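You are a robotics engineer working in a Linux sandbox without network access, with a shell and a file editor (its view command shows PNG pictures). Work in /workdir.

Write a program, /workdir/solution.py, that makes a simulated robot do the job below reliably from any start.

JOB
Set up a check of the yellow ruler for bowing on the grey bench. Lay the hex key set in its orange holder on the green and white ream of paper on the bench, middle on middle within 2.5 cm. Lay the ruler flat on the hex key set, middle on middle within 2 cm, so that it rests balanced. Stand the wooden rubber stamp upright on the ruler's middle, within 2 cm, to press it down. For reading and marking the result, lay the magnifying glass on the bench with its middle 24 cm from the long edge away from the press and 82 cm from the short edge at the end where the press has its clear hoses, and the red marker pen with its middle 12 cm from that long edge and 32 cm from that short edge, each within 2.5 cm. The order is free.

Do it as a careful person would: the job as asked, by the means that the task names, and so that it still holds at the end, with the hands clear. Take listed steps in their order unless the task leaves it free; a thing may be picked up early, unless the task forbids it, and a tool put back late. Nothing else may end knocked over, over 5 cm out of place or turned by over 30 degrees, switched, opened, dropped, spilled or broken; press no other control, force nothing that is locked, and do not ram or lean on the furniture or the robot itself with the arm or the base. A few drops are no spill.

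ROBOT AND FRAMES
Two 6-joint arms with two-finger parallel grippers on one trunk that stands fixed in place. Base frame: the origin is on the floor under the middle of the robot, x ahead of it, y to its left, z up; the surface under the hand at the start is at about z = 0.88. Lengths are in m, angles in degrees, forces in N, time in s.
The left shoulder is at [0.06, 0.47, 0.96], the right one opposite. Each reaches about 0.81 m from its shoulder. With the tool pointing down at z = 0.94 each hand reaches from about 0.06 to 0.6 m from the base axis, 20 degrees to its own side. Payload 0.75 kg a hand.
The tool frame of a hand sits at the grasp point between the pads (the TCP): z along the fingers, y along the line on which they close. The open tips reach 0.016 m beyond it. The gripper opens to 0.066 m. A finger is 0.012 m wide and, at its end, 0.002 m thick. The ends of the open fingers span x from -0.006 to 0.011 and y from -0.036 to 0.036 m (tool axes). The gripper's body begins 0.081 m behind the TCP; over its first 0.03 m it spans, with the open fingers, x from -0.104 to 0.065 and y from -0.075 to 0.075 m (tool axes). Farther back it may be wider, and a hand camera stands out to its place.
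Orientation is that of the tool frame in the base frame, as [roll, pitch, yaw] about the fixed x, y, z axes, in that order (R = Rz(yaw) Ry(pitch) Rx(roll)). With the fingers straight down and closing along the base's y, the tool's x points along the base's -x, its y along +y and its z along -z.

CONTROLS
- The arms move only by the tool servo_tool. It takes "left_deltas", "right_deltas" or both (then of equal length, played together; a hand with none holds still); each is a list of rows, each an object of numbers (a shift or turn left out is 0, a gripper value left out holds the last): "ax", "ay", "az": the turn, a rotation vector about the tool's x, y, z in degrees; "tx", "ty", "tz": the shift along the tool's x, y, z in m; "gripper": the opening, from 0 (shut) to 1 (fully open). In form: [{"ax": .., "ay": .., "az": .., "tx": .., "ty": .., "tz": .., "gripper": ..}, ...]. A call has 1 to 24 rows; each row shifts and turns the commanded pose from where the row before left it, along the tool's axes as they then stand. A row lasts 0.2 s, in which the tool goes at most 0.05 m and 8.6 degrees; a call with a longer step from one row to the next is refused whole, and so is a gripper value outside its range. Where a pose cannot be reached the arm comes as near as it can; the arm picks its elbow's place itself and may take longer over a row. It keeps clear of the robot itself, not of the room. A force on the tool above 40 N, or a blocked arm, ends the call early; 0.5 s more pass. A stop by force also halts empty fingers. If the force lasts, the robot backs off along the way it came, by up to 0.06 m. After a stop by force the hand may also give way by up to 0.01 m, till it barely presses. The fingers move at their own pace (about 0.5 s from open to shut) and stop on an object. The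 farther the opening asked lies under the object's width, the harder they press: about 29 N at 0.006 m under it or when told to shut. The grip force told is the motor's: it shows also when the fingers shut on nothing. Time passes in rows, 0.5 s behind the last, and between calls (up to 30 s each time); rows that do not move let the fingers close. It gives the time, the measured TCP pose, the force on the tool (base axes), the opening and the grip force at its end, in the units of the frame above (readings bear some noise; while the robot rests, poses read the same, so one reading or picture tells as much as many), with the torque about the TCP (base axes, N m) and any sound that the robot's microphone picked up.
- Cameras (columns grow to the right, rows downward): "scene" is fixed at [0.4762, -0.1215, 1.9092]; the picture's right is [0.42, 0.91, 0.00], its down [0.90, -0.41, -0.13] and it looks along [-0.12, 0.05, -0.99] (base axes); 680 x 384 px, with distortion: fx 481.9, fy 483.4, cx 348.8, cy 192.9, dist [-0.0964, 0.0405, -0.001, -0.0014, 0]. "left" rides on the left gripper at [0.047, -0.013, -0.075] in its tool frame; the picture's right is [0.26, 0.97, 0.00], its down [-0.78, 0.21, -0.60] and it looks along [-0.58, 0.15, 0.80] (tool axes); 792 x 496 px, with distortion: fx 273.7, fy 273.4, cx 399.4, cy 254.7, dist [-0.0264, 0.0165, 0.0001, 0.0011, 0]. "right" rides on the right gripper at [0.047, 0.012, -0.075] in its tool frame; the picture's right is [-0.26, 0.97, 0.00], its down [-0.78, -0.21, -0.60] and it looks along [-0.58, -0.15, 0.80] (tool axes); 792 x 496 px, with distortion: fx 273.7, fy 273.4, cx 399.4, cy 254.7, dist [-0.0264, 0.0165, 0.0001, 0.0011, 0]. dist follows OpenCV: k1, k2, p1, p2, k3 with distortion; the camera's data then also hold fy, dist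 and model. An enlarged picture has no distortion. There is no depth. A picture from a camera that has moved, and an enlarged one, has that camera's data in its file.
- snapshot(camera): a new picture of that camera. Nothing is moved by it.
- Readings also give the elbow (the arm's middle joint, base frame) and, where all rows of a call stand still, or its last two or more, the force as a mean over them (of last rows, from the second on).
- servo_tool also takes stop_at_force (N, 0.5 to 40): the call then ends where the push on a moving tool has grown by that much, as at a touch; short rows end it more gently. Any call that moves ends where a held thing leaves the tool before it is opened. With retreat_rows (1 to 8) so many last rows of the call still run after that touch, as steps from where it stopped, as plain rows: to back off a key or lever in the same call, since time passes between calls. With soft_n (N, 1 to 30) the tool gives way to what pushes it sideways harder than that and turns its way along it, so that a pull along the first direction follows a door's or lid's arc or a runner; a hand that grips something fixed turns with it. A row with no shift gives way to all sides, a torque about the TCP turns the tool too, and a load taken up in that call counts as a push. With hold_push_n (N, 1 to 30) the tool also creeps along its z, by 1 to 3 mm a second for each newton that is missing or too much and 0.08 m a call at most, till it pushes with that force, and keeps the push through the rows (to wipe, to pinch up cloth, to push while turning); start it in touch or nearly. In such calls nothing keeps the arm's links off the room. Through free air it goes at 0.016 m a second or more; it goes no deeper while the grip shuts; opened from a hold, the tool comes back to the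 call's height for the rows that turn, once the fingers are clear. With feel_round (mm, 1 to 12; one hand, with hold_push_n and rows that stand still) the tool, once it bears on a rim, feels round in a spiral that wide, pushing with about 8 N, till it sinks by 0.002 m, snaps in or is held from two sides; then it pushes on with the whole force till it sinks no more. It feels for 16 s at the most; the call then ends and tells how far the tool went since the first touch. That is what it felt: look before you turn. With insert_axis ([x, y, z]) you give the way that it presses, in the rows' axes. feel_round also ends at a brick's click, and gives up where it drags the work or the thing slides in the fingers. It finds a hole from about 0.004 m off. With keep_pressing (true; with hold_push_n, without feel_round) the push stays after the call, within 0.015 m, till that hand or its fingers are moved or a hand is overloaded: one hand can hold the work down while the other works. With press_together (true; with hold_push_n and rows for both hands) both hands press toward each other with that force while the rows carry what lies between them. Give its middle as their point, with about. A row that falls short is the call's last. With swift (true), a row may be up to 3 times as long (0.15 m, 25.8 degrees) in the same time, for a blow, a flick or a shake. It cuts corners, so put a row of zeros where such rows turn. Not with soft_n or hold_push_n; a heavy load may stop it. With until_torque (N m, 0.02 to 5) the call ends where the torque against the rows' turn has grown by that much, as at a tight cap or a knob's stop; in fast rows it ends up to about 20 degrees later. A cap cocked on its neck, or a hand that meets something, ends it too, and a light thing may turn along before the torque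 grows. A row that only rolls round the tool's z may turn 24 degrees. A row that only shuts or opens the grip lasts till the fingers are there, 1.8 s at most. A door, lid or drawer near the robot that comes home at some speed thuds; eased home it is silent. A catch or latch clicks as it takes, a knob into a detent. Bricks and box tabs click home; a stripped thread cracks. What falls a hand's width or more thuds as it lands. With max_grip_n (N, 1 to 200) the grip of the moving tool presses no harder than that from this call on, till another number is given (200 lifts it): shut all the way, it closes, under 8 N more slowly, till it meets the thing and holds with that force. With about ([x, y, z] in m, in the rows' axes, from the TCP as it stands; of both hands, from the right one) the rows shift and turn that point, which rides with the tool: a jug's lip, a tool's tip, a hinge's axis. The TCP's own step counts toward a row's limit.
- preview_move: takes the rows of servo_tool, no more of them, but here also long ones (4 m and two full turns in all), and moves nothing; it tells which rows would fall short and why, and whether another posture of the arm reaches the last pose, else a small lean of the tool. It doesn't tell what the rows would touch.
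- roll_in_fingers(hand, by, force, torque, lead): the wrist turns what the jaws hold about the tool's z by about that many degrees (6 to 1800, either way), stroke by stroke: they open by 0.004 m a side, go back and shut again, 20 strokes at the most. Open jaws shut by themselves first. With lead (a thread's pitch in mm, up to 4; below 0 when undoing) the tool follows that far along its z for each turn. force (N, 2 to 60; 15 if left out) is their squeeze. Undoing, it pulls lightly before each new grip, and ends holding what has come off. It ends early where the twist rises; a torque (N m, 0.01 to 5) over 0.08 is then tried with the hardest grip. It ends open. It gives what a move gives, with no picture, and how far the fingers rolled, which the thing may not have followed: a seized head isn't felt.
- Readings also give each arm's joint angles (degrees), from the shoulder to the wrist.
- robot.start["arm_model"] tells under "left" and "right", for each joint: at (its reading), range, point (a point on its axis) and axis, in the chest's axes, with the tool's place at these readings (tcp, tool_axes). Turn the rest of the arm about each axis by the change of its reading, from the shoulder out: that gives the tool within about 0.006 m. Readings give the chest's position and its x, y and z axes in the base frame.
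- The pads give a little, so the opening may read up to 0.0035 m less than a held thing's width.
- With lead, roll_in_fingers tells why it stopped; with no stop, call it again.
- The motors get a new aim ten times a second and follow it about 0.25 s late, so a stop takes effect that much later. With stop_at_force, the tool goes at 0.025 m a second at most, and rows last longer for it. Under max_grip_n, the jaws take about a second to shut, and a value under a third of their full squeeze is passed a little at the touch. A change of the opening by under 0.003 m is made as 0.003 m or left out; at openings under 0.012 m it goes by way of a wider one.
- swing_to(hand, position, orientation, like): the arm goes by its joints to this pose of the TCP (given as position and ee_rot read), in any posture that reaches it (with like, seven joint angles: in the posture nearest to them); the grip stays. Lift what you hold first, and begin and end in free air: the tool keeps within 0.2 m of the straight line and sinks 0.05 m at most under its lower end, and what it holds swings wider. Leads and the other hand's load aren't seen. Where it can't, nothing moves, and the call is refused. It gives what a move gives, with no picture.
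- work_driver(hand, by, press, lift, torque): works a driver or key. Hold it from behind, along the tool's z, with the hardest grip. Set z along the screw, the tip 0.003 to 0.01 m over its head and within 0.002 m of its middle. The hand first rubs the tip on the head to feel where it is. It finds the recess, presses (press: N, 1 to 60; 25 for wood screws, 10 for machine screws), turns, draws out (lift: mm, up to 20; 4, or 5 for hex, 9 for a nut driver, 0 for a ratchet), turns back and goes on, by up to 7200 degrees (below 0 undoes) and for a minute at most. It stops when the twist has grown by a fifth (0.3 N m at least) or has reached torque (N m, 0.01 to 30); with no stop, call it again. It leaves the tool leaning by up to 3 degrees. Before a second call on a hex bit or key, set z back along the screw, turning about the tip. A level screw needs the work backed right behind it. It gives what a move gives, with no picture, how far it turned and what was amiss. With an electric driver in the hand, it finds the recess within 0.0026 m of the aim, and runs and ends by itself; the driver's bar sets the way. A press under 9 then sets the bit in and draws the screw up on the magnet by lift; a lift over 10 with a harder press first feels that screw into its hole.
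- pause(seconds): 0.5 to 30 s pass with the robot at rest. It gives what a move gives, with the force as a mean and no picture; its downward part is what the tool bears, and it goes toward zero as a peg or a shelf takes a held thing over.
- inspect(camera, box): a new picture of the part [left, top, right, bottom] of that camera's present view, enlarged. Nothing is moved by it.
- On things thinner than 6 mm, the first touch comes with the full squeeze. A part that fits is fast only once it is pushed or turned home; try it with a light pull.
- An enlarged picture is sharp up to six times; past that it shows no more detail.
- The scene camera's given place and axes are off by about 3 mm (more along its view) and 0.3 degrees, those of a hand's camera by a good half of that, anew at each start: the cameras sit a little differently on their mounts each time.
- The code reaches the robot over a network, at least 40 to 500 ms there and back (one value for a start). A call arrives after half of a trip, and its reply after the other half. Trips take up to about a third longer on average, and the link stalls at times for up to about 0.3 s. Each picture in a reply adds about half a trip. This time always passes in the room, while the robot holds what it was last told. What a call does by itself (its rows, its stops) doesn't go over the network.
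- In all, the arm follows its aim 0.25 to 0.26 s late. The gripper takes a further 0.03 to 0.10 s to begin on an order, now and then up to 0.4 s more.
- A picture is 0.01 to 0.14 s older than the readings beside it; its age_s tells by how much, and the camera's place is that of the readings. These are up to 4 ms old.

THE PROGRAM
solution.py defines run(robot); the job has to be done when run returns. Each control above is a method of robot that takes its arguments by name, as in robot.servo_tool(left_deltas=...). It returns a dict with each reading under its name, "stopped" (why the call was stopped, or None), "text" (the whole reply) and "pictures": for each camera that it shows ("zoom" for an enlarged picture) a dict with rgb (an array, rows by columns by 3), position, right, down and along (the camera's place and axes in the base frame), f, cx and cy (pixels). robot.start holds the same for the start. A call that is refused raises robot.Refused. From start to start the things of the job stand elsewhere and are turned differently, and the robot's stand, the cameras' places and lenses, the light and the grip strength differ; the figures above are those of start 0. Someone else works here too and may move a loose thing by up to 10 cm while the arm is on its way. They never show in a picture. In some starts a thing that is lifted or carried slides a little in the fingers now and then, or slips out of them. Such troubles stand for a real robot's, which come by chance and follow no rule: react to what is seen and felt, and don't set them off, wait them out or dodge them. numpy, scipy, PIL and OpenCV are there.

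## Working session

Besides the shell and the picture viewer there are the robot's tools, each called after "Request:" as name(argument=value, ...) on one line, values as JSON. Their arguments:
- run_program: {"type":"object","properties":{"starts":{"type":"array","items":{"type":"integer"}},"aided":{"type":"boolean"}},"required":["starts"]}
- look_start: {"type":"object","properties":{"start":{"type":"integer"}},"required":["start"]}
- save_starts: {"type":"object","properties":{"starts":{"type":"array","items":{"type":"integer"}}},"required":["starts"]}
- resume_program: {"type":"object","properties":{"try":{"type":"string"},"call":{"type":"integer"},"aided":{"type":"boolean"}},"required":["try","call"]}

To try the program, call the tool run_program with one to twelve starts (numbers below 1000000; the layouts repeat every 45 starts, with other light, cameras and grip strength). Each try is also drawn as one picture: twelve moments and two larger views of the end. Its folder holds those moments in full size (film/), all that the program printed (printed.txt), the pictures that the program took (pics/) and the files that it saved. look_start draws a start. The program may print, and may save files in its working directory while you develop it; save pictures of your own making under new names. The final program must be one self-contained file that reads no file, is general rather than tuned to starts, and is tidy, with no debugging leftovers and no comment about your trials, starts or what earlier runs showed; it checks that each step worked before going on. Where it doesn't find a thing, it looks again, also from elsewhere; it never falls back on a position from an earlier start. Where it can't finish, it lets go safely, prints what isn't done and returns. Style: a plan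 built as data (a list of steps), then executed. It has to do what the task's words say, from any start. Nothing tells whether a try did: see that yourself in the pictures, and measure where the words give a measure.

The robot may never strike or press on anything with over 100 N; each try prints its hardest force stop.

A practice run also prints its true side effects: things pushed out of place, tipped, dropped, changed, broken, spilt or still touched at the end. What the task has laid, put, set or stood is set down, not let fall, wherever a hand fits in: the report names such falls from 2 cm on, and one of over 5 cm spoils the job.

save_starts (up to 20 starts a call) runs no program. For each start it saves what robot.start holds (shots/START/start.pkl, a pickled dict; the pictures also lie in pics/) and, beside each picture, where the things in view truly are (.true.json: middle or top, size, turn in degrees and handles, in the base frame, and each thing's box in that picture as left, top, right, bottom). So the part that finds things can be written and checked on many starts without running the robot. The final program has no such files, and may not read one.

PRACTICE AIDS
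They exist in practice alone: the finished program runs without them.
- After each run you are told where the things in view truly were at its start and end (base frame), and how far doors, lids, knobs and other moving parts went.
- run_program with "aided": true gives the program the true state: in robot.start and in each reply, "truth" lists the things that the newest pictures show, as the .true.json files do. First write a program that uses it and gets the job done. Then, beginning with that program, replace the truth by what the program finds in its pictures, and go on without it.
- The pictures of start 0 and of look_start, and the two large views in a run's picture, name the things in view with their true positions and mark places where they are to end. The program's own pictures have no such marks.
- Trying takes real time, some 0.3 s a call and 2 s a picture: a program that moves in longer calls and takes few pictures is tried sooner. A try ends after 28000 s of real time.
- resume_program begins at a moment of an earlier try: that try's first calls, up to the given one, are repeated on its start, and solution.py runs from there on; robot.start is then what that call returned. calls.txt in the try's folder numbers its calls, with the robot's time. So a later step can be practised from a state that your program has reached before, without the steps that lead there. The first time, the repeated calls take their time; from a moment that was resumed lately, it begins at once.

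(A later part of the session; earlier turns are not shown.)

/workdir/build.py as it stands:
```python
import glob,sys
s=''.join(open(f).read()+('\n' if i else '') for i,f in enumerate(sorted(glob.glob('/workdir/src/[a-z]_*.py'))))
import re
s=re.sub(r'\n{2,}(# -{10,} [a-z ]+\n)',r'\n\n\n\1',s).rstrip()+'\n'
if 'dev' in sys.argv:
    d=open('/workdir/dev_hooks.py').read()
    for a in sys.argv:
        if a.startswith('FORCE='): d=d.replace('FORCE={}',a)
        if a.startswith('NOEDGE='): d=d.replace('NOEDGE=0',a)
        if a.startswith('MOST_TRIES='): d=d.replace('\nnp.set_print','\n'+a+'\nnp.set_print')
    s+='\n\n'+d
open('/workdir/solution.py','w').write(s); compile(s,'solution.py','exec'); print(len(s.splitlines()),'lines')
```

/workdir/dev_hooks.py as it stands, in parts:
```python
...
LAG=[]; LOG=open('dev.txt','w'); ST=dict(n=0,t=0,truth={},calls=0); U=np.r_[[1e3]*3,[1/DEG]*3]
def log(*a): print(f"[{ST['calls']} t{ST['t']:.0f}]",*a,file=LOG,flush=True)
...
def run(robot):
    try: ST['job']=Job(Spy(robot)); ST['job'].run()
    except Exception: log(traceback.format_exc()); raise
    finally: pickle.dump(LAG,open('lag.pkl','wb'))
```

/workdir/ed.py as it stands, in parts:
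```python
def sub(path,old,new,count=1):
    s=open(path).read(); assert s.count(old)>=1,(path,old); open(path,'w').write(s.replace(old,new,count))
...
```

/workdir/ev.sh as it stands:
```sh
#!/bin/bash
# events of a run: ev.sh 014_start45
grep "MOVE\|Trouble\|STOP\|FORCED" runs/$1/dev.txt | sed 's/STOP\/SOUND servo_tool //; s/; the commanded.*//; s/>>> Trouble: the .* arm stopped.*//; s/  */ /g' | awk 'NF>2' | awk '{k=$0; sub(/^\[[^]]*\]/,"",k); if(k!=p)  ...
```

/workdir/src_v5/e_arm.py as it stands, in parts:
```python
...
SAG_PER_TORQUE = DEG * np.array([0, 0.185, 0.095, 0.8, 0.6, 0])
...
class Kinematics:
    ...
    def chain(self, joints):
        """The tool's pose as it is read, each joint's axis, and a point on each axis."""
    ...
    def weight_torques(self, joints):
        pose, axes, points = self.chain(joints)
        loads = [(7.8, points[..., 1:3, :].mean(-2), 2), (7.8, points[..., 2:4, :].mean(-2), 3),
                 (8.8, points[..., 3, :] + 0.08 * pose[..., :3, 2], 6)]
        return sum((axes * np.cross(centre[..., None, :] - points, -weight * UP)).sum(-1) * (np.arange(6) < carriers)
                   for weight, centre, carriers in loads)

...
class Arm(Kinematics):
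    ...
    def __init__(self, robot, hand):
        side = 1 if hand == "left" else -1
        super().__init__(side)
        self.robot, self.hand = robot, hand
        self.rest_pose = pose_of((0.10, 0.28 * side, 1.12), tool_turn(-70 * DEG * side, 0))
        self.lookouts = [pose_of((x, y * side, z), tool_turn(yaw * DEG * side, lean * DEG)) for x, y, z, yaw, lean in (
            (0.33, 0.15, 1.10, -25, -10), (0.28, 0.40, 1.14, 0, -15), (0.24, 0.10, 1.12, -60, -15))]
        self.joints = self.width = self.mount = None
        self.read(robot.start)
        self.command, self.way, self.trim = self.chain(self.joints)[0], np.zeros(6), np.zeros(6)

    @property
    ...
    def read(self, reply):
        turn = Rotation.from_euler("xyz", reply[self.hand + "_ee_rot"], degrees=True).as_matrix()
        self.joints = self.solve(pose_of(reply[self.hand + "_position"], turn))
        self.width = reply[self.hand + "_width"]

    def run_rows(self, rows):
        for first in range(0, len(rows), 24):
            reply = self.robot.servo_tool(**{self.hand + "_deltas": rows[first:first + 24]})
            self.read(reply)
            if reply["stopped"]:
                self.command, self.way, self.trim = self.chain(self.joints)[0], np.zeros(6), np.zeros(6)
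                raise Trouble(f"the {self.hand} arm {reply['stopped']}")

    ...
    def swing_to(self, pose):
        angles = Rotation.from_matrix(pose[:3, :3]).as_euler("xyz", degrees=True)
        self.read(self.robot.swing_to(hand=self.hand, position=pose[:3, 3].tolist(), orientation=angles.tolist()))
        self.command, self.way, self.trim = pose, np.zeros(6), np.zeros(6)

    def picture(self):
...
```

```bash
cd /workdir && ./ev.sh 021_start109 | cut -c1-150 | head -40; ./ev.sh 020_start94 | cut -c1-150 | head -30; ./ev.sh 021_start107 | cut -c1-150 | head; cat t_stops.py; diff <(cat src_v3/e_arm.py) src/e_arm.py | head -60
```

```text
[12 t4] MOVE hex key set left cost 1.0 lean 38 up 1 roll 0 s -2 to [428.1 -75.4 946.5] yaw -52
[21 t28] >>> Trouble: the hex key set is not where it was.
[32 t38] MOVE hex key set left cost 2.5 lean 38 up 1 roll 0 s 13 to [428.1 -75.3 946.5] yaw -52
[63 t84] stopped in row 2 (left hand): the force on the tool passed its limit at 40 N (the readings are from after the stop)
[64 t86] stopped in row 7 (left hand): the force on the tool passed its limit at 40 N (the readings are from after the stop)
[65 t87] stopped in row 5 (left hand): the force on the tool passed its limit at 40 N (the readings are from after the stop)
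[73 t94] MOVE hex key set left cost 2.7 lean 33 up 1 roll -0 s 14 to [424.8 -70.3 946.5] yaw -62
[83 t114] stopped in row 2 (left hand): the force on the tool passed its limit at 40 N (the readings are from after the stop)
[84 t116] stopped in row 7 (left hand): the force on the tool passed its limit at 40 N (the readings are from after the stop)
[85 t117] stopped in row 5 (left hand): the force on the tool passed its limit at 40 N (the readings are from after the stop)
[86 t119] stopped in row 4 (left hand): the force on the tool passed its limit at 40 N (the readings are from after the stop)
[87 t121] stopped in row 5 (left hand): the force on the tool passed its limit at 40 N (the readings are from after the stop)
[94 t126] MOVE hex key set left cost 4.5 lean 31 up 1 roll -0 s 14 to [360. -0. 946.5] yaw -80
[129 t200] MOVE hex key set right cost 0.3 lean 15 up 1 roll 0 s -1 to [428.1 -75.5 946.5] yaw -172
[182 t272] MOVE marker pen left cost 0.0 lean 0 up 1 roll 0 s 2 to [341.7 150. 889.2] yaw -52
[233 t349] MOVE ruler right cost 4.7 lean 30 up 1 roll 0 s -31 to [427.3 -75.1 962. ] yaw 68
[262 t392] FORCED DROP ruler 21 40 [ 400.4 -178.9 999.1]
[264 t395] >>> Trouble: dropped on purpose.
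[276 t404] MOVE magnifying glass right cost 2.2 lean 23 up 1 roll 0 s 8 to [ 454.2 -349.1 889. ] yaw 38
[331 t476] MOVE rubber stamp right cost 4.0 lean 0 up 1 roll 0 s 2 to [ 320. -500. 919.] yaw -40
[376 t536] MOVE ruler right cost 0.1 lean 7 up 1 roll 0 s -3 to [427.3 -75.1 962. ] yaw -102
[428 t603] MOVE rubber stamp right cost 0.2 lean 15 up 1 roll 0 s 1 to [ 424.9 -75.4 1002.5] yaw 68
[11 t4] MOVE hex key set left cost 1.5 lean 38 up 1 roll 0 s -17 to [471.2 -63.7 946.5] yaw -50
[69 t96] MOVE marker pen left cost 0.2 lean 7 up 1 roll 0 s 2 to [341.2 97.4 889.2] yaw -10
[123 t172] MOVE ruler right cost 1.8 lean 30 up 1 roll 0 s -31 to [471.3 -62.1 962. ] yaw 40
[152 t220] FORCED DROP ruler 22 30 [ 416.2 -107.9 1001.7]
[154 t223] >>> Trouble: dropped on purpose.
[188 t234] MOVE magnifying glass right cost 1.9 lean 0 up 1 roll 0 s 10 to [ 454.6 -402.7 889. ] yaw 70
[266 t322] MOVE hex key set left cost 4.9 lean 30 up 1 roll 0 s -16 to [560. 300. 894.] yaw -20
[273 t362] stopped in row 4 (left hand): the force on the tool passed its limit at 40 N (the readings are from after the stop)
[305 t368] MOVE hex key set left cost 4.9 lean 30 up 1 roll 0 s -16 to [560. 300. 894.] yaw -20
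[321 t416] stopped in row 2 (left hand): the force on the tool passed its limit at 40 N (the readings are from after the stop)
[353 t426] MOVE hex key set left cost 6.7 lean 45 up 1 roll 0 s -18 to [600. 300. 894.] yaw -80
[379 t492] >>> Trouble: the ruler is not where it was.
[386 t496] MOVE hex key set left cost 4.9 lean 45 up 1 roll 0 s -18 to [600. 300. 894.] yaw -100
[432 t540] MOVE hex key set left cost 9.3 SLIDE lean 20 up 1 roll 0 s -1 to [574. 284.5 894. ] yaw -99
[490 t608] MOVE hex key set left cost 9.3 SLIDE lean 0 up 1 roll 0 s -0 to [566.5 278.8 894. ] yaw 79
[496 t635] stopped in row 7 (left hand): the force on the tool passed its limit at 40 N (the readings are from after the stop)
[519 t646] MOVE hex key set left cost 9.3 SLIDE lean 0 up 1 roll 0 s -0 to [566.5 278.7 894. ] yaw 79
[525 t672] stopped in row 6 (left hand): the force on the tool passed its limit at 40 N (the readings are from after the stop)
[548 t683] MOVE hex key set left cost 9.3 SLIDE lean 0 up 1 roll 0 s -0 to [566.5 278.7 894. ] yaw 79
[604 t750] MOVE hex key set left cost 9.3 SLIDE lean 0 up 1 roll 0 s -2 to [562.6 252.8 894. ] yaw 79
[635 t804] stopped in row 2 (left hand): the force on the tool passed its limit at 40 N (the readings are from after the stop)
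[658 t815] MOVE hex key set left cost 9.3 SLIDE lean 0 up 1 roll 0 s 1 to [563.2 239.3 894. ] yaw 79
[663 t838] >>> Trouble: the hex key set is not where it was.
[686 t848] MOVE hex key set left cost 9.3 SLIDE lean 0 up 1 roll 0 s 1 to [563.2 239.3 894. ] yaw 79
[756 t956] MOVE hex key set left cost 9.4 SLIDE lean 0 up 1 roll 0 s -2 to [544.6 224.2 894. ] yaw 81
[817 t1043] MOVE hex key set left cost 9.5 SLIDE lean 35 up 1 roll 0 s 4 to [537.1 214.4 894. ] yaw 81
[884 t1136] MOVE hex key set left cost 9.6 SLIDE lean 0 up 1 roll 0 s 2 to [535. 206.2 894. ] yaw 82
[906 t1167] stopped in row 2 (left hand): the force on the tool passed its limit at 40 N (the readings are from after the stop)
[936 t1214] MOVE hex key set left cost 9.6 SLIDE lean 0 up 1 roll 0 s -1 to [535.1 206.4 894. ] yaw 82
[998 t1303] MOVE hex key set left cost 9.7 SLIDE lean 35 up 1 roll 0 s -1 to [547.7 244.2 894. ] yaw 82
[11 t4] MOVE hex key set left cost 2.0 lean 45 up 1 roll 0 s 18 to [593. -4. 946.5] yaw 143
[41 t60] stopped in row 2 (left hand): the force on the tool passed its limit at 40 N (the readings are from after the stop)
[47 t65] MOVE hex key set left cost 0.5 lean 45 up 1 roll 0 s 19 to [593.1 -4. 946.5] yaw 143
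[95 t121] MOVE marker pen left cost 0.0 lean 0 up 1 roll 0 s 2 to [339.9 149. 889.2] yaw -47
[149 t191] MOVE ruler right cost 2.4 lean 38 up 1 roll 0 s -33 to [593.5 -4.3 962. ] yaw 43
[177 t234] FORCED DROP ruler 31 38 [ 533.2 -56.1 1009.2]
[179 t236] >>> Trouble: dropped on purpose.
[192 t248] MOVE ruler right cost 1.8 lean 45 up 1 roll 0 s -20 to [593.6 -4.5 962. ] yaw 43
[256 t320] MOVE rubber stamp right cost 2.3 lean 60 up 1 roll 0 s -2 to [ 592.1 -3.4 1002.5] yaw 73
[282 t360] >>> Trouble: the ruler is not where it was.
from lib import *
import pickle,re,sys
np.set_printoptions(precision=0)
for f in sorted(glob.glob('runs/0*/dev.txt')):
    run=f.split('/')[1]
    if int(run[:3])<int(sys.argv[1]): continue
    cs=[int(m[1]) for l in open(f) if (m:=re.match(r'\[(\d+) .*STOP.*force on the tool',l))]
    if not cs: continue
    L=pickle.load(open(f'runs/{run}/lag.pkl','rb'))
    for l in L:
        if l['call'] in cs:
            K=Kinematics(1 if l['hand']=='left' else -1); p=K.chain(l['after'])[0]
            print(run,l['call'],l['hand'][0],'q',l['after']/DEG,'from',l['before'][1:3]/DEG,'to',l['path'][-1][1:3]/DEG,'n',len(l['path']),'minbend %.0f'%(l['path'][:,2].min()/DEG),'tcp',p[:3,3]*1e3,'w %.0f'%(l['width']*1e3),'touch' if l['touch'] else '')
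5,7c5,8
< JOINT_RANGE = DEG * np.array([(-170, -100, 25, -160, 14, -168), (170, 66, 165, 160, 121, 168)])
< FRICTION_LAG = DEG * np.array([0.11, 0.85, 0.32, 0.11, 0.15, 0.15])
< SAG_PER_TORQUE = DEG * np.array([0, 0.2, 0.05, 1.1, 1.0, 0])
---
> JOINT_RANGE = DEG * np.array([(-170, -100, 35, -160, 14, -168), (170, 66, 165, 160, 121, 168)])
> FRICTION_LAG = DEG * np.array([0.12, 0.5, 0.38, 0.08, 0.17, 0.13])
> FRICTION_PER_TORQUE = DEG * np.array([0, 0.07, 0, 0, 0, 0])
> SAG_PER_TORQUE = DEG * np.array([0, 0.185, 0.095, 0.8, 0.6, 0])
141c142,144
<             aim = joints + FRICTION_LAG * self.way - SAG_PER_TORQUE * self.weight_torques(joints) + self.trim
---
>             torques = self.weight_torques(joints)
>             aim = (joints + (FRICTION_LAG + FRICTION_PER_TORQUE * np.abs(torques)) * self.way
>                    - SAG_PER_TORQUE * torques + self.trim)
161c164,165
<         for part in np.linspace(0, twist, int(abs(twist[2]) / 0.012) + 2)[1:]:
---
>         for part in np.linspace(0, twist, int(abs(twist[2]) / 0.009) + 2)[1:]:
>             before = self.pose[2, 3]
163c167
<             if self.pose[2, 3] > start[2, 3] + part[2] + 0.009:
---
>             if self.pose[2, 3] > max(start[2, 3] + part[2] + 0.01, before - 0.003):
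186c190
<                     and behind > np.interp(heights[-1], (0.002, 0.006), (0.003, 0.006))):
---
>                     and behind > np.interp(heights[-1], (0.002, 0.007), (0.003, 0.009))):
190,192c194,205
<     def ease_off(self):
<         """Tells the joints to be where they are."""
<         self.follow([self.joints])
---
>     def push(self, start, shift):
>         """Moves from that pose by the shift, aiming ahead by as much as the resistance calls for, within bounds."""
>         length = np.linalg.norm(shift)
>         for aim in np.arange(0.004, length + 0.03, 0.004):
>             self.follow([self.joints_for(shifted(start, shift * aim / length))])
>             progress = (self.pose[:3, 3] - start[:3, 3]) @ shift / length
>             if progress > length or aim - progress > 0.03:
>                 break
> 
>     def ease_off(self, rise=0.0):
>         """Stops pressing: tells the tool to be where it is, or that much higher."""
>         self.follow([self.joints_for(shifted(self.pose, rise * UP)) if rise else self.joints])
```

```bash
cd /workdir && python3 - <<'E'
exec(open('ed.py').read())
sub(A,'''        self.read(robot.start)
        self.command, self.way, self.trim = self.chain(self.joints)[0], np.zeros(6), np.zeros(6)
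''','''        self.read(robot.start)
        self.restart_from(self.chain(self.joints)[0])
''')
sub(A,'''    def run_rows(self, rows):
        for first''','''    def restart_from(self, command):
        self.command, self.way, self.trim = command, np.zeros(6), np.zeros(6)

    def run_rows(self, rows):
        """A stop makes the arm's pose the commanded one, and the arm has sagged from that when it is read."""
        for first''')
sub(A,'''                self.command, self.way, self.trim = self.chain(self.joints)[0], np.zeros(6), np.zeros(6)
                raise''','''                self.restart_from(self.chain(self.joints - 0.65 * SAG_PER_TORQUE * self.weight_torques(self.joints))[0])
                raise''')
sub(A,'''        self.command, self.way, self.trim = pose, np.zeros(6), np.zeros(6)
''','''        self.restart_from(pose)
''')
sub('dev_hooks.py',"    finally: pickle.dump(LAG,open('lag.pkl','wb'))","    finally: pickle.dump(LAG,open('lag.pkl','wb')); log('RSS',__import__('resource').getrusage(0).ru_maxrss//1024)")
E
python3 build.py dev; cat src/d_scene.py
```

```text
1932 lines

# --------------------------------------------------------------------------------------- scene

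CELL = 0.0025
MAP_X, MAP_Y = np.arange(0.05, 1.0, CELL), np.arange(-0.95, 0.9, CELL)
MAP = grid(MAP_X, MAP_Y, [BENCH_Z]).reshape(len(MAP_X), len(MAP_Y), 3)
SEARCH_BOUNDS = np.array([(-1, 0, -0.2), (0, 1, 0.9)])
CLUTTER_HEIGHT = 0.032
POOR_MATCH, FAIR_MATCH, GOOD_MATCH = 0.38, 0.56, 0.82
RESTS_ON = {RULER: (REAM, HEX), STAMP: (REAM, RULER)}
LOOSE_SPREAD = np.diag([0.005, 0.005, 0.008, 0.1, 0.1, 0.05]) ** 2


def resting_spread(shift, turn):
    """Covariance of a thing that may have slid and turned on its support."""
    return np.diag([shift, shift, 0, 0, 0, turn]) ** 2


def first_line(across, along, change):
    """Slope and offset of the first straight ridge in the change (a row for each place across)."""
    peaks = (change > np.maximum(0.04, 0.12 * change.max(0))) & (change == cv2.dilate(change, np.ones((9, 1))))
    slope, offset = grid(np.arange(-0.025, 0.025, 0.0005), across).T[..., None]
    misses = across[peaks.argmax(0)] - slope * (along - along.mean()) - offset
    best = (np.exp(-(misses / 0.0015) ** 2) - 0.7 * (misses < -0.003)).sum(1).argmax()
    line = np.r_[slope[best], offset[best] - slope[best] * along.mean()]
    for width in (0.002, 0.001, 0.001):
        rows = (change * (np.abs(across[:, None] - np.polyval(line, along)) < 0.004)).argmax(0)
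        weights = peaks[rows, np.arange(len(along))] * np.where(change.max(0) < 0.6, 1, 0.2) + 0.01
        line = np.polyfit(along, across[rows], 1, w=weights / (1 + ((across[rows] - np.polyval(line, along)) / width) ** 2))
    return line


def find_edge(view, things, outward, places, span, lighter):
    """The first line beyond the things and their shadows, going outward over the places, at which the bench's grey
    gives way to another grey (with lighter: to a clearly lighter one) along most of the span.  Returns its outward
    normal's angle and its distance, or None."""
    along = np.arange(*span, 0.004)

    def steps(angle, across, half):
        points = (grid(across, along, [BENCH_Z]) @ turn_about(2, angle).T).reshape(len(across), len(along), 3)
        tones, inside = view.tones_at(points)
        for thing in things:
            inside &= (thing.distance(points) > 0.025) & (across > thing.pose[:3, 3] @ turn_about(2, angle)[:, 0])[:, None]
        tones = np.array([cv2.blur(tone * gain, (5, 1)) for tone, gain in zip(tones, (2, 2, 1))])
        inner, outer = tones[:, :-2 * half], tones[:, 2 * half:]
        grey = (np.abs(inner[:2]).max(0) < 0.14) & (np.abs(inner[2]) < 0.4) & (np.abs(outer[:2]).max(0) < 0.4)
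        if lighter:
            grey &= (outer[2] > inner[2]) & (np.abs(outer[:2]).max(0) < 0.2)
        return across[half:-half], np.linalg.norm(outer - inner, axis=0) * grey, inside[:-2 * half] & inside[2 * half:]

    lines = []
    for angle in outward + DEG * np.arange(-6, 6.1, 0.5):
        across, change, shown = steps(angle, np.arange(*places, CELL), 2)
        lines += [(np.percentile(row[seen], 40), np.minimum(row[seen], 0.15).sum(), angle, place)
                  for row, seen, place in zip(change, shown, across) if seen.sum() > 25]
    lines = np.array([line[1:] for line in lines if line[0] > (0.08 if lighter else 0.045)])
    if not len(lines):
        return None
    halfway = lines[:, 2] + (outward - lines[:, 1]) * np.mean(span)
    lines = lines[halfway < halfway.min() + 0.025]
    _, angle, distance = lines[lines[:, 0].argmax()]
    across, change, shown = steps(angle, distance + np.arange(-0.02, 0.014, 0.0005), 4)
    usable = shown.all(0) & (change.max(0) > 0.045)
    if usable.sum() < 15:
        return None
    slope, distance = first_line(across, along[usable], change[:, usable])
    return angle - np.arctan(slope), distance


def templates(shape, rest, yaw):
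    """Per tint, a map of the thing from above: plus just inside its outline, minus just outside."""
    half = int(np.linalg.norm(shape.size) / 2 / CELL) + 6
    masks = {}
    for part in shape.seen:
        cells = (part.corners @ (turn_about(2, yaw) @ rest).T)[:, 1::-1] / CELL + half
        cells = (cells * 16).round().astype(np.int32)
        mask = masks.setdefault(part.tint, np.zeros((2 * half + 1, 2 * half + 1), np.uint8))
        cv2.fillPoly(mask, [cv2.convexHull(cells)], 1, shift=4)
    maps = {}
    for tint, mask in masks.items():
        inner = mask - cv2.erode(mask, np.ones((5, 5)))
        outer = cv2.dilate(mask, np.ones((9, 9))) - cv2.dilate(mask, np.ones((3, 3)))
        maps[tint] = (inner / inner.sum() - outer / outer.sum()).astype(np.float32) / len(masks)
    return maps


class Scene:
    """What is known of the bench and of what lies on it."""

    def __init__(self, robot):
        self.robot = robot
        self.things, self.cards, self.clutter = {}, [], []
        self.unsure = set()
        self.view = self.camera = self.long_edge = self.edges = None

    def look(self, blockers=()):
        self.take_view(View(self.robot.snapshot(camera="scene")["pictures"]["scene"], blockers), "scene")

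    def take_view(self, view, camera):
        view.balance(self.on_bench, self.others())
        self.view, self.camera = view, camera

    def on_bench(self, points):
        """Whether the points are well inside the bench's edges; till those are known, whether they lie ahead."""
        if self.edges is None:
            return (np.abs(points[..., :2] - (0.6, -0.15)) < (0.25, 0.5)).all(-1)
        return ((self.from_edges(points) > 0.01) & (self.from_edges(points) < (0.66, 1.5))).all(-1)

    def zoom(self, points):
        """An enlarged view round those points, with the colours taken over from the whole view."""
        if self.camera != "scene":
            return self.view
        pixels = self.view.project(points)[0]
        margin = 0.05 * self.view.focal[0] / (self.view.eye[2] - BENCH_Z)
        low = np.clip(pixels.min(0) - margin, 0, self.view.size - 40)
        high = np.clip(pixels.max(0) + margin, low + 40, self.view.size)
        reply = self.robot.inspect(camera="scene", box=[int(v) for v in (*low, *high)])
        view = View(reply["pictures"]["zoom"], self.view.blockers)
        (near, shown), (far, also) = view.project(MAP[::2, ::2]), self.view.project(MAP[::2, ::2])
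        ratios = (view.colours(near) + 1)[shown & also] / (self.view.colours(far) + 1)[shown & also]
        view.grey = self.view.grey * (np.median(ratios, 0) if len(ratios) else 1)
        return view

    def measure_bench(self):
        """The robot stands at the long edge away from the press, whose hoses are at the left end."""
        if self.edges is not None:
            return
        view, things = self.view, list(self.things.values())
        near = self.long_edge = self.long_edge or find_edge(view, things, np.pi, (-0.45, -0.1), (-0.4, 0.9), False)
        left = near and find_edge(view, things, near[0] - np.pi / 2, (0.25, 0.9), (near[1] - 0.6, near[1] - 0.02), True)
        if left and abs(near[0] - left[0] - np.pi / 2) < 2.5 * DEG:
            self.edges = np.array([(np.cos(angle), np.sin(angle), distance) for angle, distance in (near, left)])
            view.balance(self.on_bench, self.others())
        elif left:
            self.long_edge = None

    def from_edges(self, points):
        """Distances from the long and from the short edge; till those are known, from the bounds of the search."""
        edges = SEARCH_BOUNDS if self.edges is None else self.edges
        return edges[:, 2] - points[..., :2] @ edges[:, :2].T

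    def bench_place(self, from_long, from_short):
        return np.linalg.solve(self.edges[:, :2], self.edges[:, 2] - (from_long, from_short))

    def others(self, name=None):
        return [thing for key, thing in self.things.items() if key != name] + self.clutter

    def support_under(self, name, place):
        """Heights that the thing could rest at there, the likeliest first."""
        heights = [thing.top() for key, thing in self.things.items() if key in RESTS_ON.get(name, (REAM,))
                   and key != name and thing.distance(np.array([[*place[:2], thing.pose[2, 3]]]))[0] < 0.012]
        return sorted(heights, reverse=True) or [BENCH_Z]

    def guesses(self, name, rest):
        """Rough poses in that rest at which the thing's colours show in the whole view, the best first."""
        shape = SHAPES[name]
        tones, inside = self.view.tones_at(MAP)
        on_bench = inside & (self.from_edges(MAP) > (-0.12 if name == RULER else -0.05, -0.05)).all(-1)
        fits = {part.tint: (TINTS[part.tint](*tones) * on_bench).astype(np.float32) for part in shape.seen}
        best, best_yaw = np.full(MAP.shape[:2], -1.0), np.zeros(MAP.shape[:2])
        for yaw in DEG * np.arange(0, 180 if name in (RULER, HEX) else 360, 4 if name == RULER else 10):
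            score = sum(cv2.filter2D(fits[tint], -1, kernel, borderType=cv2.BORDER_CONSTANT)
                        for tint, kernel in templates(shape, rest, yaw).items())
            best_yaw[score > best], best = yaw, np.maximum(best, score)
        best[(self.from_edges(MAP) < -0.01).any(-1) | (self.from_edges(MAP)[..., 0] > 0.6)] = -1
        for _ in range(3):
            cell = np.unravel_index(best.argmax(), best.shape)
            if best[cell] < 0.12:
                return
            seen = pose_of(MAP[cell])
            supports = {self.support_under(name, self.view.at_height(seen, BENCH_Z + rise)[:3, 3])[0]
                        for rise in (0, 0.06, 0.1)}
            for support in sorted(supports, reverse=True):
                middle = shape.lying_at(0, 0, 0, support, rest)[2, 3]
                x, y = self.view.at_height(seen, middle + (name == REAM) * shape.size[2] / 2)[:2, 3]
                yield shape.lying_at(x, y, best_yaw[cell], support, rest)
            best[np.linalg.norm(MAP - MAP[cell], axis=-1) < 0.05] = -1

    def tipped(self, name, pose):
        """The thing as it would rest on the others, somewhere along the line of sight through that pose.
        None if it would lie level."""
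        above = set(self.lying_on(name) if name in self.things else ()) - set(RESTS_ON.get(name, ()))
        supports = [thing for key, thing in self.things.items() if key not in (name, *above)] + self.clutter
        for _ in range(3):
            thing = Thing(SHAPES[name], settled(SHAPES[name], pose, supports))
            if np.ptp(ground(thing.underside(), supports)) < 0.005:
                return None
            pose = self.view.at_height(pose_of(pose[:3, 3], thing.pose[:3, :3]), thing.pose[2, 3])
        return None if thing.is_level() else Thing(SHAPES[name], pose)

    def is_possible(self, name, thing):
        """Whether something bears the thing there, and it doesn't reach into another."""
        borne = np.isclose(self.support_under(name, thing.pose[:3, 3]), thing.bottom(), atol=0.005).any()
        return (borne or not thing.is_level()) and all(
            other.distance(apply(thing.pose, thing.shape.skin)).min() > -0.005
            for key, other in self.things.items() if key != name and key not in self.unsure)

    def refine(self, name, pose):
        """Fits the thing in an enlarged view, lying level or tipped over an edge.  Level is likelier, unless that
        puts it under a stray thing.  Returns the share of its outline that agrees, and the thing."""
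        shape, others = SHAPES[name], self.others(name)
        view = self.zoom(apply(pose, shape.corners))
        reach = int((0.025 if name == RULER else 0.012) * view.focal[0] / (view.eye[2] - BENCH_Z))
        if not Thing(shape, pose).is_level():
            pose = shape.levelled(pose, self.support_under(name, pose[:3, 3])[0])
        fits = []
        for slide, turn in ([(0, turn) for turn in (0, 45, 90, 135)] if name == STAMP and pose[2, 2] > 0.9
                            else [(slide, 0) for slide in (0, 0.012, -0.012)]):
            if not fits or max(share for share, _ in fits) < 0.92:
                thing = Thing(shape, twisted(pose, np.r_[slide * pose[:2, 0], 0, 0, 0, turn * DEG]))
                fits.append((fit_thing(view, thing, others, resting_spread(0.02, 0.3), reach), thing))
        level = max(fits, key=lambda pair: pair[0])[1]
        thing = name != REAM and self.tipped(name, self.view.at_height(level.pose, max(level.pose[2, 3], BENCH_Z + 0.04)))
        for _ in range(2):
            if thing:
                fit_thing(view, thing, others, resting_spread(0.02, 0.3), reach)
                thing = self.tipped(name, thing.pose)
        if thing:
            buried = any(other.lies_on(level) for key, other in self.things.items()
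                         if key != name and name not in RESTS_ON.get(key, ()))
            fits.append((fit_thing(view, thing, others, LOOSE_SPREAD / 4, reach // 2) + (0.03 if buried else -0.03), thing))
        return max([(0.0, None)] + [(share, thing) for share, thing in fits if self.is_possible(name, thing) and
                                    apart(self.view.at_height(thing.pose, pose[2, 3]), pose) < 0.035],
                   key=lambda pair: pair[0])

    def confirm(self, name):
        """Looks for the thing where it was last, and forgets it if it isn't there.  Returns how well it shows."""
        if name not in self.things:
            return 0.0
        thing = self.things[name]
        if agreement(self.view, thing, self.others(name)) is None:
            share = float(name not in self.unsure)
        else:
            share, self.things[name] = self.refine(name, thing.pose)
        if share < (FAIR_MATCH if name in self.unsure else POOR_MATCH):
            del self.things[name]
        self.unsure.discard(name)
        return share

    def search(self, name, best=0.0):
        """Looks all over the view for a clearly better match than that.  Returns the best one's share."""
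        poses = (pose for rest in SHAPES[name].rests for pose in self.guesses(name, rest))
        while best < GOOD_MATCH and (pose := next(poses, None)) is not None:
            share, thing = self.refine(name, pose)
            if (share > max(best + 0.05, FAIR_MATCH)
                    and self.view.shows(apply(thing.pose, thing.shape.skin), self.others(name))[1].mean() > 0.35):
                best, self.things[name] = share, thing
        return best

    def update(self, names):
        """Brings those things up to date.  Where one hides or bears another, it takes a second round."""
        for _ in range(2):
            shares = [self.confirm(name) for name in names]
            names = [name for name, share in zip(names, shares) if self.search(name, share) < GOOD_MATCH]

    def has_moved(self, name):
        """Whether the view should show the thing where it was, but doesn't, even when enlarged."""
        thing = self.things[name]
        share = agreement(self.view, thing, self.others(name))
        if share is None or share > 0.6:
            return False
        share, found = self.refine(name, thing.pose)
        return share < 0.4 or apart(found.pose, thing.pose) > 0.008

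    def lying_on(self, name):
        return [key for key, thing in self.things.items() if key not in (name, REAM) and thing.lies_on(self.things[name])]

    def patches(self, view, tint, least_area):
        """The corners of the patches of that tint on the bench, apart from the things of the job."""
        tones, inside = view.tones_at(MAP)
        hidden = np.zeros(inside.shape, np.uint8)
        for thing in self.things.values():
            hidden[::2, ::2] |= thing.entry(view.eye, MAP[::2, ::2].reshape(-1, 3)).reshape(hidden[::2, ::2].shape) < 1
        mask = (TINTS[tint](*tones) > 0.5) & inside & self.on_bench(MAP) & (cv2.dilate(hidden, np.ones((7, 7))) == 0)
        for border in cv2.findContours(mask.astype(np.uint8), cv2.RETR_EXTERNAL, cv2.CHAIN_APPROX_SIMPLE)[0]:
            hull = cv2.approxPolyDP(cv2.convexHull(border), 1.5, True)[:, 0]
            if cv2.contourArea(hull) * CELL ** 2 > least_area:
                yield MAP[hull[:, 1], hull[:, 0], :2]

    def find_clutter(self, view):
        """Dark things that aren't of the job, such as the tray, are in the way."""
        for corners in self.patches(view, "dark", 0.002):
            prism = np.vstack([np.c_[corners, np.full(len(corners), z)] for z in (0, CLUTTER_HEIGHT)])
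            self.clutter.append(Thing(Shape((0, 0, 0), [Solid(prism)]), pose_of(BENCH_Z * UP)))

    def find_cards(self):
        """The sides of the cards on the bench serve as landmarks for the hand cameras."""
        for tint in ("blue", "yellow"):
            for corners in self.patches(self.view, tint, 0.005):
                self.add_card(tint, corners)

    def add_card(self, tint, corners):
        (x, y), size, yaw = cv2.minAreaRect(corners.astype(np.float32))
        half, pose = np.array(size) / 2, pose_of((x, y, BENCH_Z), turn_about(2, yaw * DEG))
        signs = np.array([(-1, -1), (1, -1), (1, 1), (-1, 1), (-1, -1)])
        view = self.zoom(apply(pose, np.c_[signs * half, np.zeros(5)]))
        for first, second in zip(signs, signs[1:]):
            side = Thing(Shape((*size, 0), [], [Patch(np.array([first, second]) * half, 0.0005, tint)]), pose)
            if fit_thing(view, side, self.others(), resting_spread(0.005, 0.03), 12) > 0.8:
                self.cards.append(side)
```

Request:
run_program(starts=[160,161,164,166,168,169,180,181,182,183,184,185])

```text
start 160: the program ran to its end; ended at 404 s after 348 calls; force stops 0; side effects: none; picture: runs/028_start160/film.png
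truly, at the start (base frame, m): hex key set middle [0.311, 0.159, 0.894], turned 180.0 degrees; ream of paper middle [0.471, -0.039, 0.906], turned 171.0 degrees; ruler middle [0.399, -0.227, 0.881], turned 180.0 degrees; rubber stamp middle [0.335, -0.334, 0.919], turned 180.0 degrees; magnifying glass middle [0.327, -0.528, 0.889], turned 180.0 degrees; layout bench top [0.57, -0.33, 0.88], turned 180.0 degrees; marker pen middle [0.317, 0.365, 0.889], turned 180.0 degrees; blank blue card middle [0.62, 0.195, 0.88], its own corners [[0.52, 0.347, 0.88], [0.51, 0.05, 0.88], [0.72, 0.043, 0.88], [0.73, 0.339, 0.88]], 100% lying open; finished work tray middle [0.615, -0.495, 0.895], turned -90.0 degrees; gold flower proof card middle [0.615, -0.495, 0.884], its own corners [[0.51, -0.347, 0.884], [0.51, -0.644, 0.884], [0.72, -0.644, 0.884], [0.72, -0.347, 0.884]], 100% lying open
truly, at the end (base frame, m): hex key set middle [0.472, -0.04, 0.946], turned 131.0 degrees; ream of paper middle [0.471, -0.039, 0.906], turned 171.0 degrees; ruler middle [0.473, -0.038, 0.962], turned -139.0 degrees; rubber stamp middle [0.474, -0.036, 1.002], turned -149.0 degrees; magnifying glass middle [0.455, -0.35, 0.889], turned -138.0 degrees; layout bench top [0.57, -0.33, 0.88], turned 180.0 degrees; marker pen middle [0.342, 0.149, 0.889], turned 142.0 degrees
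truly, parts that move: air blast knob turns from -120 (shut) to 120 (open) degrees: 0 at the start, 0 to 0 on the way, 0 at the end
Trouble: the hex key set is not where it was.
Trouble: the right arm stopped in row 14 (right hand): the held thing left the tool; the c
All is done.

start 161: the program ran to its end; ended at 388 s after 323 calls; force stops 0; side effects: none; picture: runs/028_start161/film.png
truly, at the start (base frame, m): hex key set middle [0.472, 0.218, 0.894], turned 180.0 degrees; ream of paper middle [0.448, -0.033, 0.906], turned -3.0 degrees; ruler middle [0.367, -0.165, 0.881], turned 180.0 degrees; rubber stamp middle [0.405, -0.323, 0.919], turned 180.0 degrees; magnifying glass middle [0.414, -0.407, 0.889], turned 180.0 degrees; layout bench top [0.62, -0.33, 0.88], turned 180.0 degrees; marker pen middle [0.481, 0.304, 0.889], turned 180.0 degrees; finished work tray middle [0.665, -0.495, 0.895], turned -90.0 degrees; gold flower proof card middle [0.665, -0.495, 0.884], its own corners [[0.56, -0.347, 0.884], [0.56, -0.644, 0.884], [0.77, -0.644, 0.884], [0.77, -0.347, 0.884]], 100% lying open; blank blue card middle [0.67, 0.195, 0.88], its own corners [[0.57, 0.347, 0.88], [0.56, 0.05, 0.88], [0.77, 0.043, 0.88], [0.78, 0.339, 0.88]], 100% lying open
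truly, at the end (base frame, m): hex key set middle [0.449, -0.033, 0.946], turned 127.0 degrees; ream of paper middle [0.448, -0.033, 0.906], turned -3.0 degrees; ruler middle [0.449, -0.034, 0.962], turned -132.0 degrees; rubber stamp middle [0.449, -0.035, 1.002], turned -134.0 degrees; magnifying glass middle [0.502, -0.352, 0.889], turned -103.0 degrees; layout bench top [0.62, -0.33, 0.88], turned 180.0 degrees; marker pen middle [0.392, 0.151, 0.889], turned 137.0 degrees
truly, parts that move: spray bottle trigger turns from 0 (shut) to 20 (open) degrees: -0 at the start, -0 to -0 on the way, -0 at the end
All is done.

start 164: the program ran to its end; ended at 543 s after 453 calls; force stops 2, the hardest at 46 N; side effects: none; picture: runs/028_start164/film.png
truly, at the start (base frame, m): hex key set middle [0.357, 0.239, 0.894], turned 180.0 degrees; ream of paper middle [0.457, 0.075, 0.906], turned -8.0 degrees; ruler middle [0.361, -0.191, 0.881], turned 180.0 degrees; rubber stamp middle [0.326, -0.247, 0.919], turned 180.0 degrees; magnifying glass middle [0.369, -0.428, 0.889], turned 180.0 degrees; layout bench top [0.57, -0.28, 0.88], turned 180.0 degrees; marker pen middle [0.348, 0.432, 0.889], turned 180.0 degrees; blank blue card middle [0.62, 0.245, 0.88], its own corners [[0.52, 0.397, 0.88], [0.51, 0.1, 0.88], [0.72, 0.093, 0.88], [0.73, 0.389, 0.88]], 100% lying open
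truly, at the end (base frame, m): hex key set middle [0.452, 0.056, 0.946], turned 133.0 degrees; ream of paper middle [0.454, 0.055, 0.906], turned -7.0 degrees; ruler middle [0.452, 0.056, 0.962], turned 51.0 degrees; rubber stamp middle [0.453, 0.057, 1.002], turned -137.0 degrees; magnifying glass middle [0.455, -0.302, 0.889], turned -137.0 degrees; layout bench top [0.57, -0.28, 0.88], turned 180.0 degrees; marker pen middle [0.341, 0.201, 0.889], turned -7.0 degrees
truly, parts that move: air blast knob turns from -120 (shut) to 120 (open) degrees: 0 at the start, 0 to 0 on the way, 0 at the end
Trouble: the left arm stopped in row 2 (left hand): the force on the tool passed its limit
Trouble: the hex key set is not where it was.
Trouble: the left arm stopped in row 2 (left hand): the force on the tool passed its limit
All is done.

start 166: the program ran to its end; ended at 357 s after 340 calls; force stops 0; side effects: none; picture: runs/028_start166/film.png
truly, at the start (base frame, m): hex key set middle [0.46, 0.195, 0.894], turned 180.0 degrees; ream of paper middle [0.443, 0.023, 0.906], turned -167.0 degrees; ruler middle [0.409, -0.198, 0.881], turned 180.0 degrees; rubber stamp middle [0.364, -0.272, 0.919], turned 180.0 degrees; magnifying glass middle [0.343, -0.548, 0.889], turned 180.0 degrees; layout bench top [0.62, -0.33, 0.88], turned 180.0 degrees; marker pen middle [0.444, 0.33, 0.889], turned 180.0 degrees
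truly, at the end (base frame, m): hex key set middle [0.44, 0.022, 0.946], turned 133.0 degrees; ream of paper middle [0.443, 0.023, 0.906], turned -167.0 degrees; ruler middle [0.439, 0.021, 0.962], turned -127.0 degrees; rubber stamp middle [0.44, 0.023, 1.002], turned -138.0 degrees; magnifying glass middle [0.506, -0.344, 0.889], turned -108.0 degrees; layout bench top [0.62, -0.33, 0.88], turned 180.0 degrees; marker pen middle [0.391, 0.156, 0.889], turned -8.0 degrees
All is done.

start 168: the program ran to its end; ended at 435 s after 352 calls; force stops 0; side effects: none; picture: runs/028_start168/film.png
truly, at the start (base frame, m): hex key set middle [0.436, 0.251, 0.894], turned -180.0 degrees; ream of paper middle [0.52, 0.04, 0.906], turned 180.0 degrees; ruler middle [0.475, -0.101, 0.881], turned -180.0 degrees; rubber stamp middle [0.619, -0.251, 0.919], turned -180.0 degrees; magnifying glass middle [0.428, -0.455, 0.889], turned -180.0 degrees; layout bench top [0.62, -0.28, 0.88], turned -180.0 degrees; marker pen middle [0.483, 0.454, 0.889], turned -180.0 degrees
truly, at the end (base frame, m): hex key set middle [0.52, 0.039, 0.946], turned 140.0 degrees; ream of paper middle [0.52, 0.04, 0.906], turned 180.0 degrees; ruler middle [0.52, 0.039, 0.962], turned -130.0 degrees; rubber stamp middle [0.522, 0.042, 1.002], turned -113.0 degrees; magnifying glass middle [0.505, -0.304, 0.889], turned 90.0 degrees; layout bench top [0.62, -0.28, 0.88], turned -180.0 degrees; marker pen middle [0.39, 0.198, 0.889], turned -180.0 degrees
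truly, parts that move: air blast knob turns from -120 (shut) to 120 (open) degrees: 0 at the start, 0 to 0 on the way, 0 at the end; head stop knob turns from 0 (shut) to 270 (open) degrees: 0 at the start, 0 to 0 on the way, 0 at the end; start button slides from 0 (shut) to 4 (open) mm: -0 at the start, -0 to -0 on the way, -0 at the end; main switch turns from 0 (shut) to 90 (open) degrees: 90 at the start, 90 to 90 on the way, 90 at the end; temperature dial turns from -120 (shut) to 120 (open) degrees: 0 at the start, 0 to 0 on the way, 0 at the end; stop button slides from 0 (shut) to 4 (open) mm: -0 at the start, -0 to -0 on the way, -0 at the end
All is done.

start 169: the program ran to its end; ended at 394 s after 296 calls; force stops 0; side effects: none; picture: runs/028_start169/film.png
truly, at the start (base frame, m): hex key set middle [0.433, 0.143, 0.894], turned 180.0 degrees; ream of paper middle [0.467, -0.106, 0.906], turned -4.0 degrees; ruler middle [0.371, -0.284, 0.881], turned 180.0 degrees; rubber stamp middle [0.394, -0.401, 0.919], turned 180.0 degrees; magnifying glass middle [0.346, -0.54, 0.889], turned 180.0 degrees; layout bench top [0.57, -0.38, 0.88], turned 180.0 degrees; marker pen middle [0.393, 0.28, 0.889], turned 180.0 degrees; finished work tray middle [0.615, -0.545, 0.895], turned -90.0 degrees; gold flower proof card middle [0.615, -0.545, 0.884], its own corners [[0.51, -0.397, 0.884], [0.51, -0.694, 0.884], [0.72, -0.694, 0.884], [0.72, -0.397, 0.884]], 100% lying open; blank blue card middle [0.62, 0.145, 0.88], its own corners [[0.52, 0.297, 0.88], [0.51, 0.0, 0.88], [0.72, -0.007, 0.88], [0.73, 0.289, 0.88]], 100% lying open; red foil roll middle [0.81, -0.38, 0.942], turned -80.0 degrees
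truly, at the end (base frame, m): hex key set middle [0.465, -0.105, 0.946], turned 125.0 degrees; ream of paper middle [0.467, -0.106, 0.906], turned -4.0 degrees; ruler middle [0.463, -0.106, 0.961], turned -135.0 degrees; rubber stamp middle [0.466, -0.105, 1.002], turned -145.0 degrees; magnifying glass middle [0.451, -0.404, 0.889], turned -104.0 degrees; layout bench top [0.57, -0.38, 0.88], turned 180.0 degrees; marker pen middle [0.338, 0.101, 0.889], turned 126.0 degrees
truly, parts that move: air blast knob turns from -120 (shut) to 120 (open) degrees: 0 at the start, 0 to 0 on the way, 0 at the end
All is done.

start 180: the program ran to its end; ended at 397 s after 302 calls; force stops 0; side effects: none; picture: runs/028_start180/film.png
truly, at the start (base frame, m): hex key set middle [0.459, 0.183, 0.894], turned -180.0 degrees; ream of paper middle [0.52, 0.04, 0.906], turned 180.0 degrees; ruler middle [0.381, -0.101, 0.881], turned -180.0 degrees; rubber stamp middle [0.512, -0.202, 0.919], turned -180.0 degrees; magnifying glass middle [0.383, -0.42, 0.889], turned -180.0 degrees; layout bench top [0.62, -0.28, 0.88], turned -180.0 degrees; marker pen middle [0.46, 0.276, 0.889], turned -180.0 degrees
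truly, at the end (base frame, m): hex key set middle [0.521, 0.035, 0.946], turned 159.0 degrees; ream of paper middle [0.52, 0.04, 0.906], turned 180.0 degrees; ruler middle [0.519, 0.034, 0.962], turned -130.0 degrees; rubber stamp middle [0.52, 0.034, 1.002], turned -120.0 degrees; magnifying glass middle [0.508, -0.303, 0.889], turned -139.0 degrees; layout bench top [0.62, -0.28, 0.88], turned -180.0 degrees; marker pen middle [0.387, 0.197, 0.889], turned -131.0 degrees
truly, parts that move: air blast knob turns from -120 (shut) to 120 (open) degrees: 0 at the start, 0 to 0 on the way, 0 at the end
All is done.

start 181: the program ran to its end; ended at 669 s after 682 calls; force stops 0; side effects: none; picture: runs/028_start181/film.png
truly, at the start (base frame, m): hex key set middle [0.353, 0.247, 0.894], turned -180.0 degrees; ream of paper middle [0.52, 0.04, 0.906], turned 180.0 degrees; ruler middle [0.373, -0.159, 0.881], turned -180.0 degrees; rubber stamp middle [0.44, -0.241, 0.919], turned -180.0 degrees; magnifying glass middle [0.375, -0.386, 0.889], turned -180.0 degrees; layout bench top [0.62, -0.28, 0.88], turned -180.0 degrees; marker pen middle [0.465, 0.388, 0.889], turned -180.0 degrees
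truly, at the end (base frame, m): hex key set middle [0.519, 0.039, 0.946], turned 139.0 degrees; ream of paper middle [0.52, 0.04, 0.906], turned 180.0 degrees; ruler middle [0.533, 0.03, 0.962], turned -130.0 degrees; rubber stamp middle [0.532, 0.027, 1.002], turned 66.0 degrees; magnifying glass middle [0.505, -0.304, 0.889], turned -140.0 degrees; layout bench top [0.62, -0.28, 0.88], turned -180.0 degrees; marker pen middle [0.39, 0.196, 0.89], turned 180.0 degrees
truly, parts that move: air blast knob turns from -120 (shut) to 120 (open) degrees: 0 at the start, 0 to 0 on the way, 0 at the end
Trouble: the marker pen is not where it was.
Trouble: the hex key set is not where it was.
All is done.

start 182: the program ran to its end; ended at 589 s after 376 calls; force stops 0; side effects: none; picture: runs/028_start182/film.png
truly, at the start (base frame, m): hex key set middle [0.441, 0.22, 0.894], turned -180.0 degrees; ream of paper middle [0.505, -0.04, 0.906], turned 171.0 degrees; ruler middle [0.366, -0.258, 0.881], turned -180.0 degrees; rubber stamp middle [0.532, -0.205, 0.919], turned -180.0 degrees; magnifying glass middle [0.367, -0.45, 0.889], turned -180.0 degrees; layout bench top [0.62, -0.33, 0.88], turned -180.0 degrees; marker pen middle [0.447, 0.316, 0.889], turned -180.0 degrees
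truly, at the end (base frame, m): hex key set middle [0.503, -0.038, 0.946], turned 131.0 degrees; ream of paper middle [0.505, -0.04, 0.906], turned 171.0 degrees; ruler middle [0.503, -0.039, 0.962], turned -138.0 degrees; rubber stamp middle [0.507, -0.037, 1.002], turned -161.0 degrees; magnifying glass middle [0.503, -0.352, 0.889], turned -108.0 degrees; layout bench top [0.62, -0.33, 0.88], turned -180.0 degrees; marker pen middle [0.392, 0.151, 0.889], turned 142.0 degrees
truly, parts that move: air blast knob turns from -120 (shut) to 120 (open) degrees: 0 at the start, 0 to 0 on the way, 0 at the end
Trouble: the right arm stopped in row 13 (right hand): the held thing left the tool; the c
Trouble: the ruler is not where it was.
Trouble: the right arm stopped in row 9 (right hand): the held thing left the tool; the co
All is done.

start 183: the program ran to its end; ended at 353 s after 296 calls; force stops 0; side effects: none; picture: runs/028_start183/film.png
truly, at the start (base frame, m): hex key set middle [0.492, 0.14, 0.894], turned -180.0 degrees; ream of paper middle [0.52, -0.06, 0.906], turned 180.0 degrees; ruler middle [0.39, -0.206, 0.881], turned -180.0 degrees; rubber stamp middle [0.381, -0.28, 0.919], turned -180.0 degrees; magnifying glass middle [0.436, -0.487, 0.889], turned -180.0 degrees; layout bench top [0.62, -0.38, 0.88], turned -180.0 degrees; marker pen middle [0.391, 0.341, 0.889], turned -180.0 degrees
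truly, at the end (base frame, m): hex key set middle [0.52, -0.062, 0.946], turned 132.0 degrees; ream of paper middle [0.52, -0.06, 0.906], turned 180.0 degrees; ruler middle [0.521, -0.064, 0.962], turned -100.0 degrees; rubber stamp middle [0.521, -0.062, 1.002], turned -130.0 degrees; magnifying glass middle [0.507, -0.403, 0.889], turned -109.0 degrees; layout bench top [0.62, -0.38, 0.88], turned -180.0 degrees; marker pen middle [0.391, 0.099, 0.889], turned -180.0 degrees
truly, parts that move: air blast knob turns from -120 (shut) to 120 (open) degrees: 0 at the start, 0 to 0 on the way, 0 at the end
All is done.

start 184: the program ran to its end; ended at 432 s after 354 calls; force stops 0; side effects: none; picture: runs/028_start184/film.png
truly, at the start (base frame, m): hex key set middle [0.311, 0.083, 0.894], turned 180.0 degrees; ream of paper middle [0.47, -0.06, 0.906], turned 180.0 degrees; ruler middle [0.328, -0.204, 0.881], turned 180.0 degrees; rubber stamp middle [0.394, -0.253, 0.919], turned 180.0 degrees; magnifying glass middle [0.32, -0.472, 0.889], turned 180.0 degrees; layout bench top [0.57, -0.38, 0.88], turned 180.0 degrees; marker pen middle [0.397, 0.269, 0.889], turned 180.0 degrees; finished work tray middle [0.615, -0.545, 0.895], turned -90.0 degrees; gold flower proof card middle [0.615, -0.545, 0.884], its own corners [[0.51, -0.397, 0.884], [0.51, -0.694, 0.884], [0.72, -0.694, 0.884], [0.72, -0.397, 0.884]], 100% lying open; blank blue card middle [0.62, 0.145, 0.88], its own corners [[0.52, 0.297, 0.88], [0.51, 0.0, 0.88], [0.72, -0.007, 0.88], [0.73, 0.289, 0.88]], 100% lying open; red foil roll middle [0.81, -0.38, 0.942], turned -80.0 degrees
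truly, at the end (base frame, m): hex key set middle [0.472, -0.058, 0.946], turned 130.0 degrees; ream of paper middle [0.47, -0.06, 0.906], turned 180.0 degrees; ruler middle [0.471, -0.057, 0.962], turned -139.0 degrees; rubber stamp middle [0.471, -0.057, 1.002], turned -149.0 degrees; magnifying glass middle [0.457, -0.399, 0.889], turned 90.0 degrees; layout bench top [0.57, -0.38, 0.88], turned 180.0 degrees; marker pen middle [0.342, 0.097, 0.889], turned -180.0 degrees
truly, parts that move: air blast knob turns from -120 (shut) to 120 (open) degrees: 0 at the start, 0 to 0 on the way, 0 at the end
All is done.

start 185: the program ran to its end; ended at 386 s after 295 calls; force stops 0; side effects: none; picture: runs/028_start185/film.png
truly, at the start (base frame, m): hex key set middle [0.303, 0.177, 0.894], turned -180.0 degrees; ream of paper middle [0.505, -0.049, 0.906], turned -180.0 degrees; ruler middle [0.318, -0.2, 0.881], turned -180.0 degrees; rubber stamp middle [0.478, -0.246, 0.919], turned -180.0 degrees; magnifying glass middle [0.377, -0.42, 0.889], turned -180.0 degrees; layout bench top [0.57, -0.38, 0.88], turned -180.0 degrees; marker pen middle [0.34, 0.323, 0.889], turned -180.0 degrees; blank blue card middle [0.62, 0.145, 0.88], its own corners [[0.52, 0.297, 0.88], [0.51, 0.0, 0.88], [0.72, -0.007, 0.88], [0.73, 0.29, 0.88]], 100% lying open
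truly, at the end (base frame, m): hex key set middle [0.505, -0.046, 0.946], turned 130.0 degrees; ream of paper middle [0.505, -0.049, 0.906], turned -180.0 degrees; ruler middle [0.505, -0.047, 0.962], turned -140.0 degrees; rubber stamp middle [0.505, -0.045, 1.002], turned -150.0 degrees; magnifying glass middle [0.451, -0.406, 0.889], turned -110.0 degrees; layout bench top [0.57, -0.38, 0.88], turned -180.0 degrees; marker pen middle [0.338, 0.097, 0.889], turned -160.0 degrees
truly, parts that move: air blast knob turns from -120 (shut) to 120 (open) degrees: 0 at the start, 0 to 0 on the way, 0 at the end
Trouble: the hex key set is not where it was.
All is done.
```

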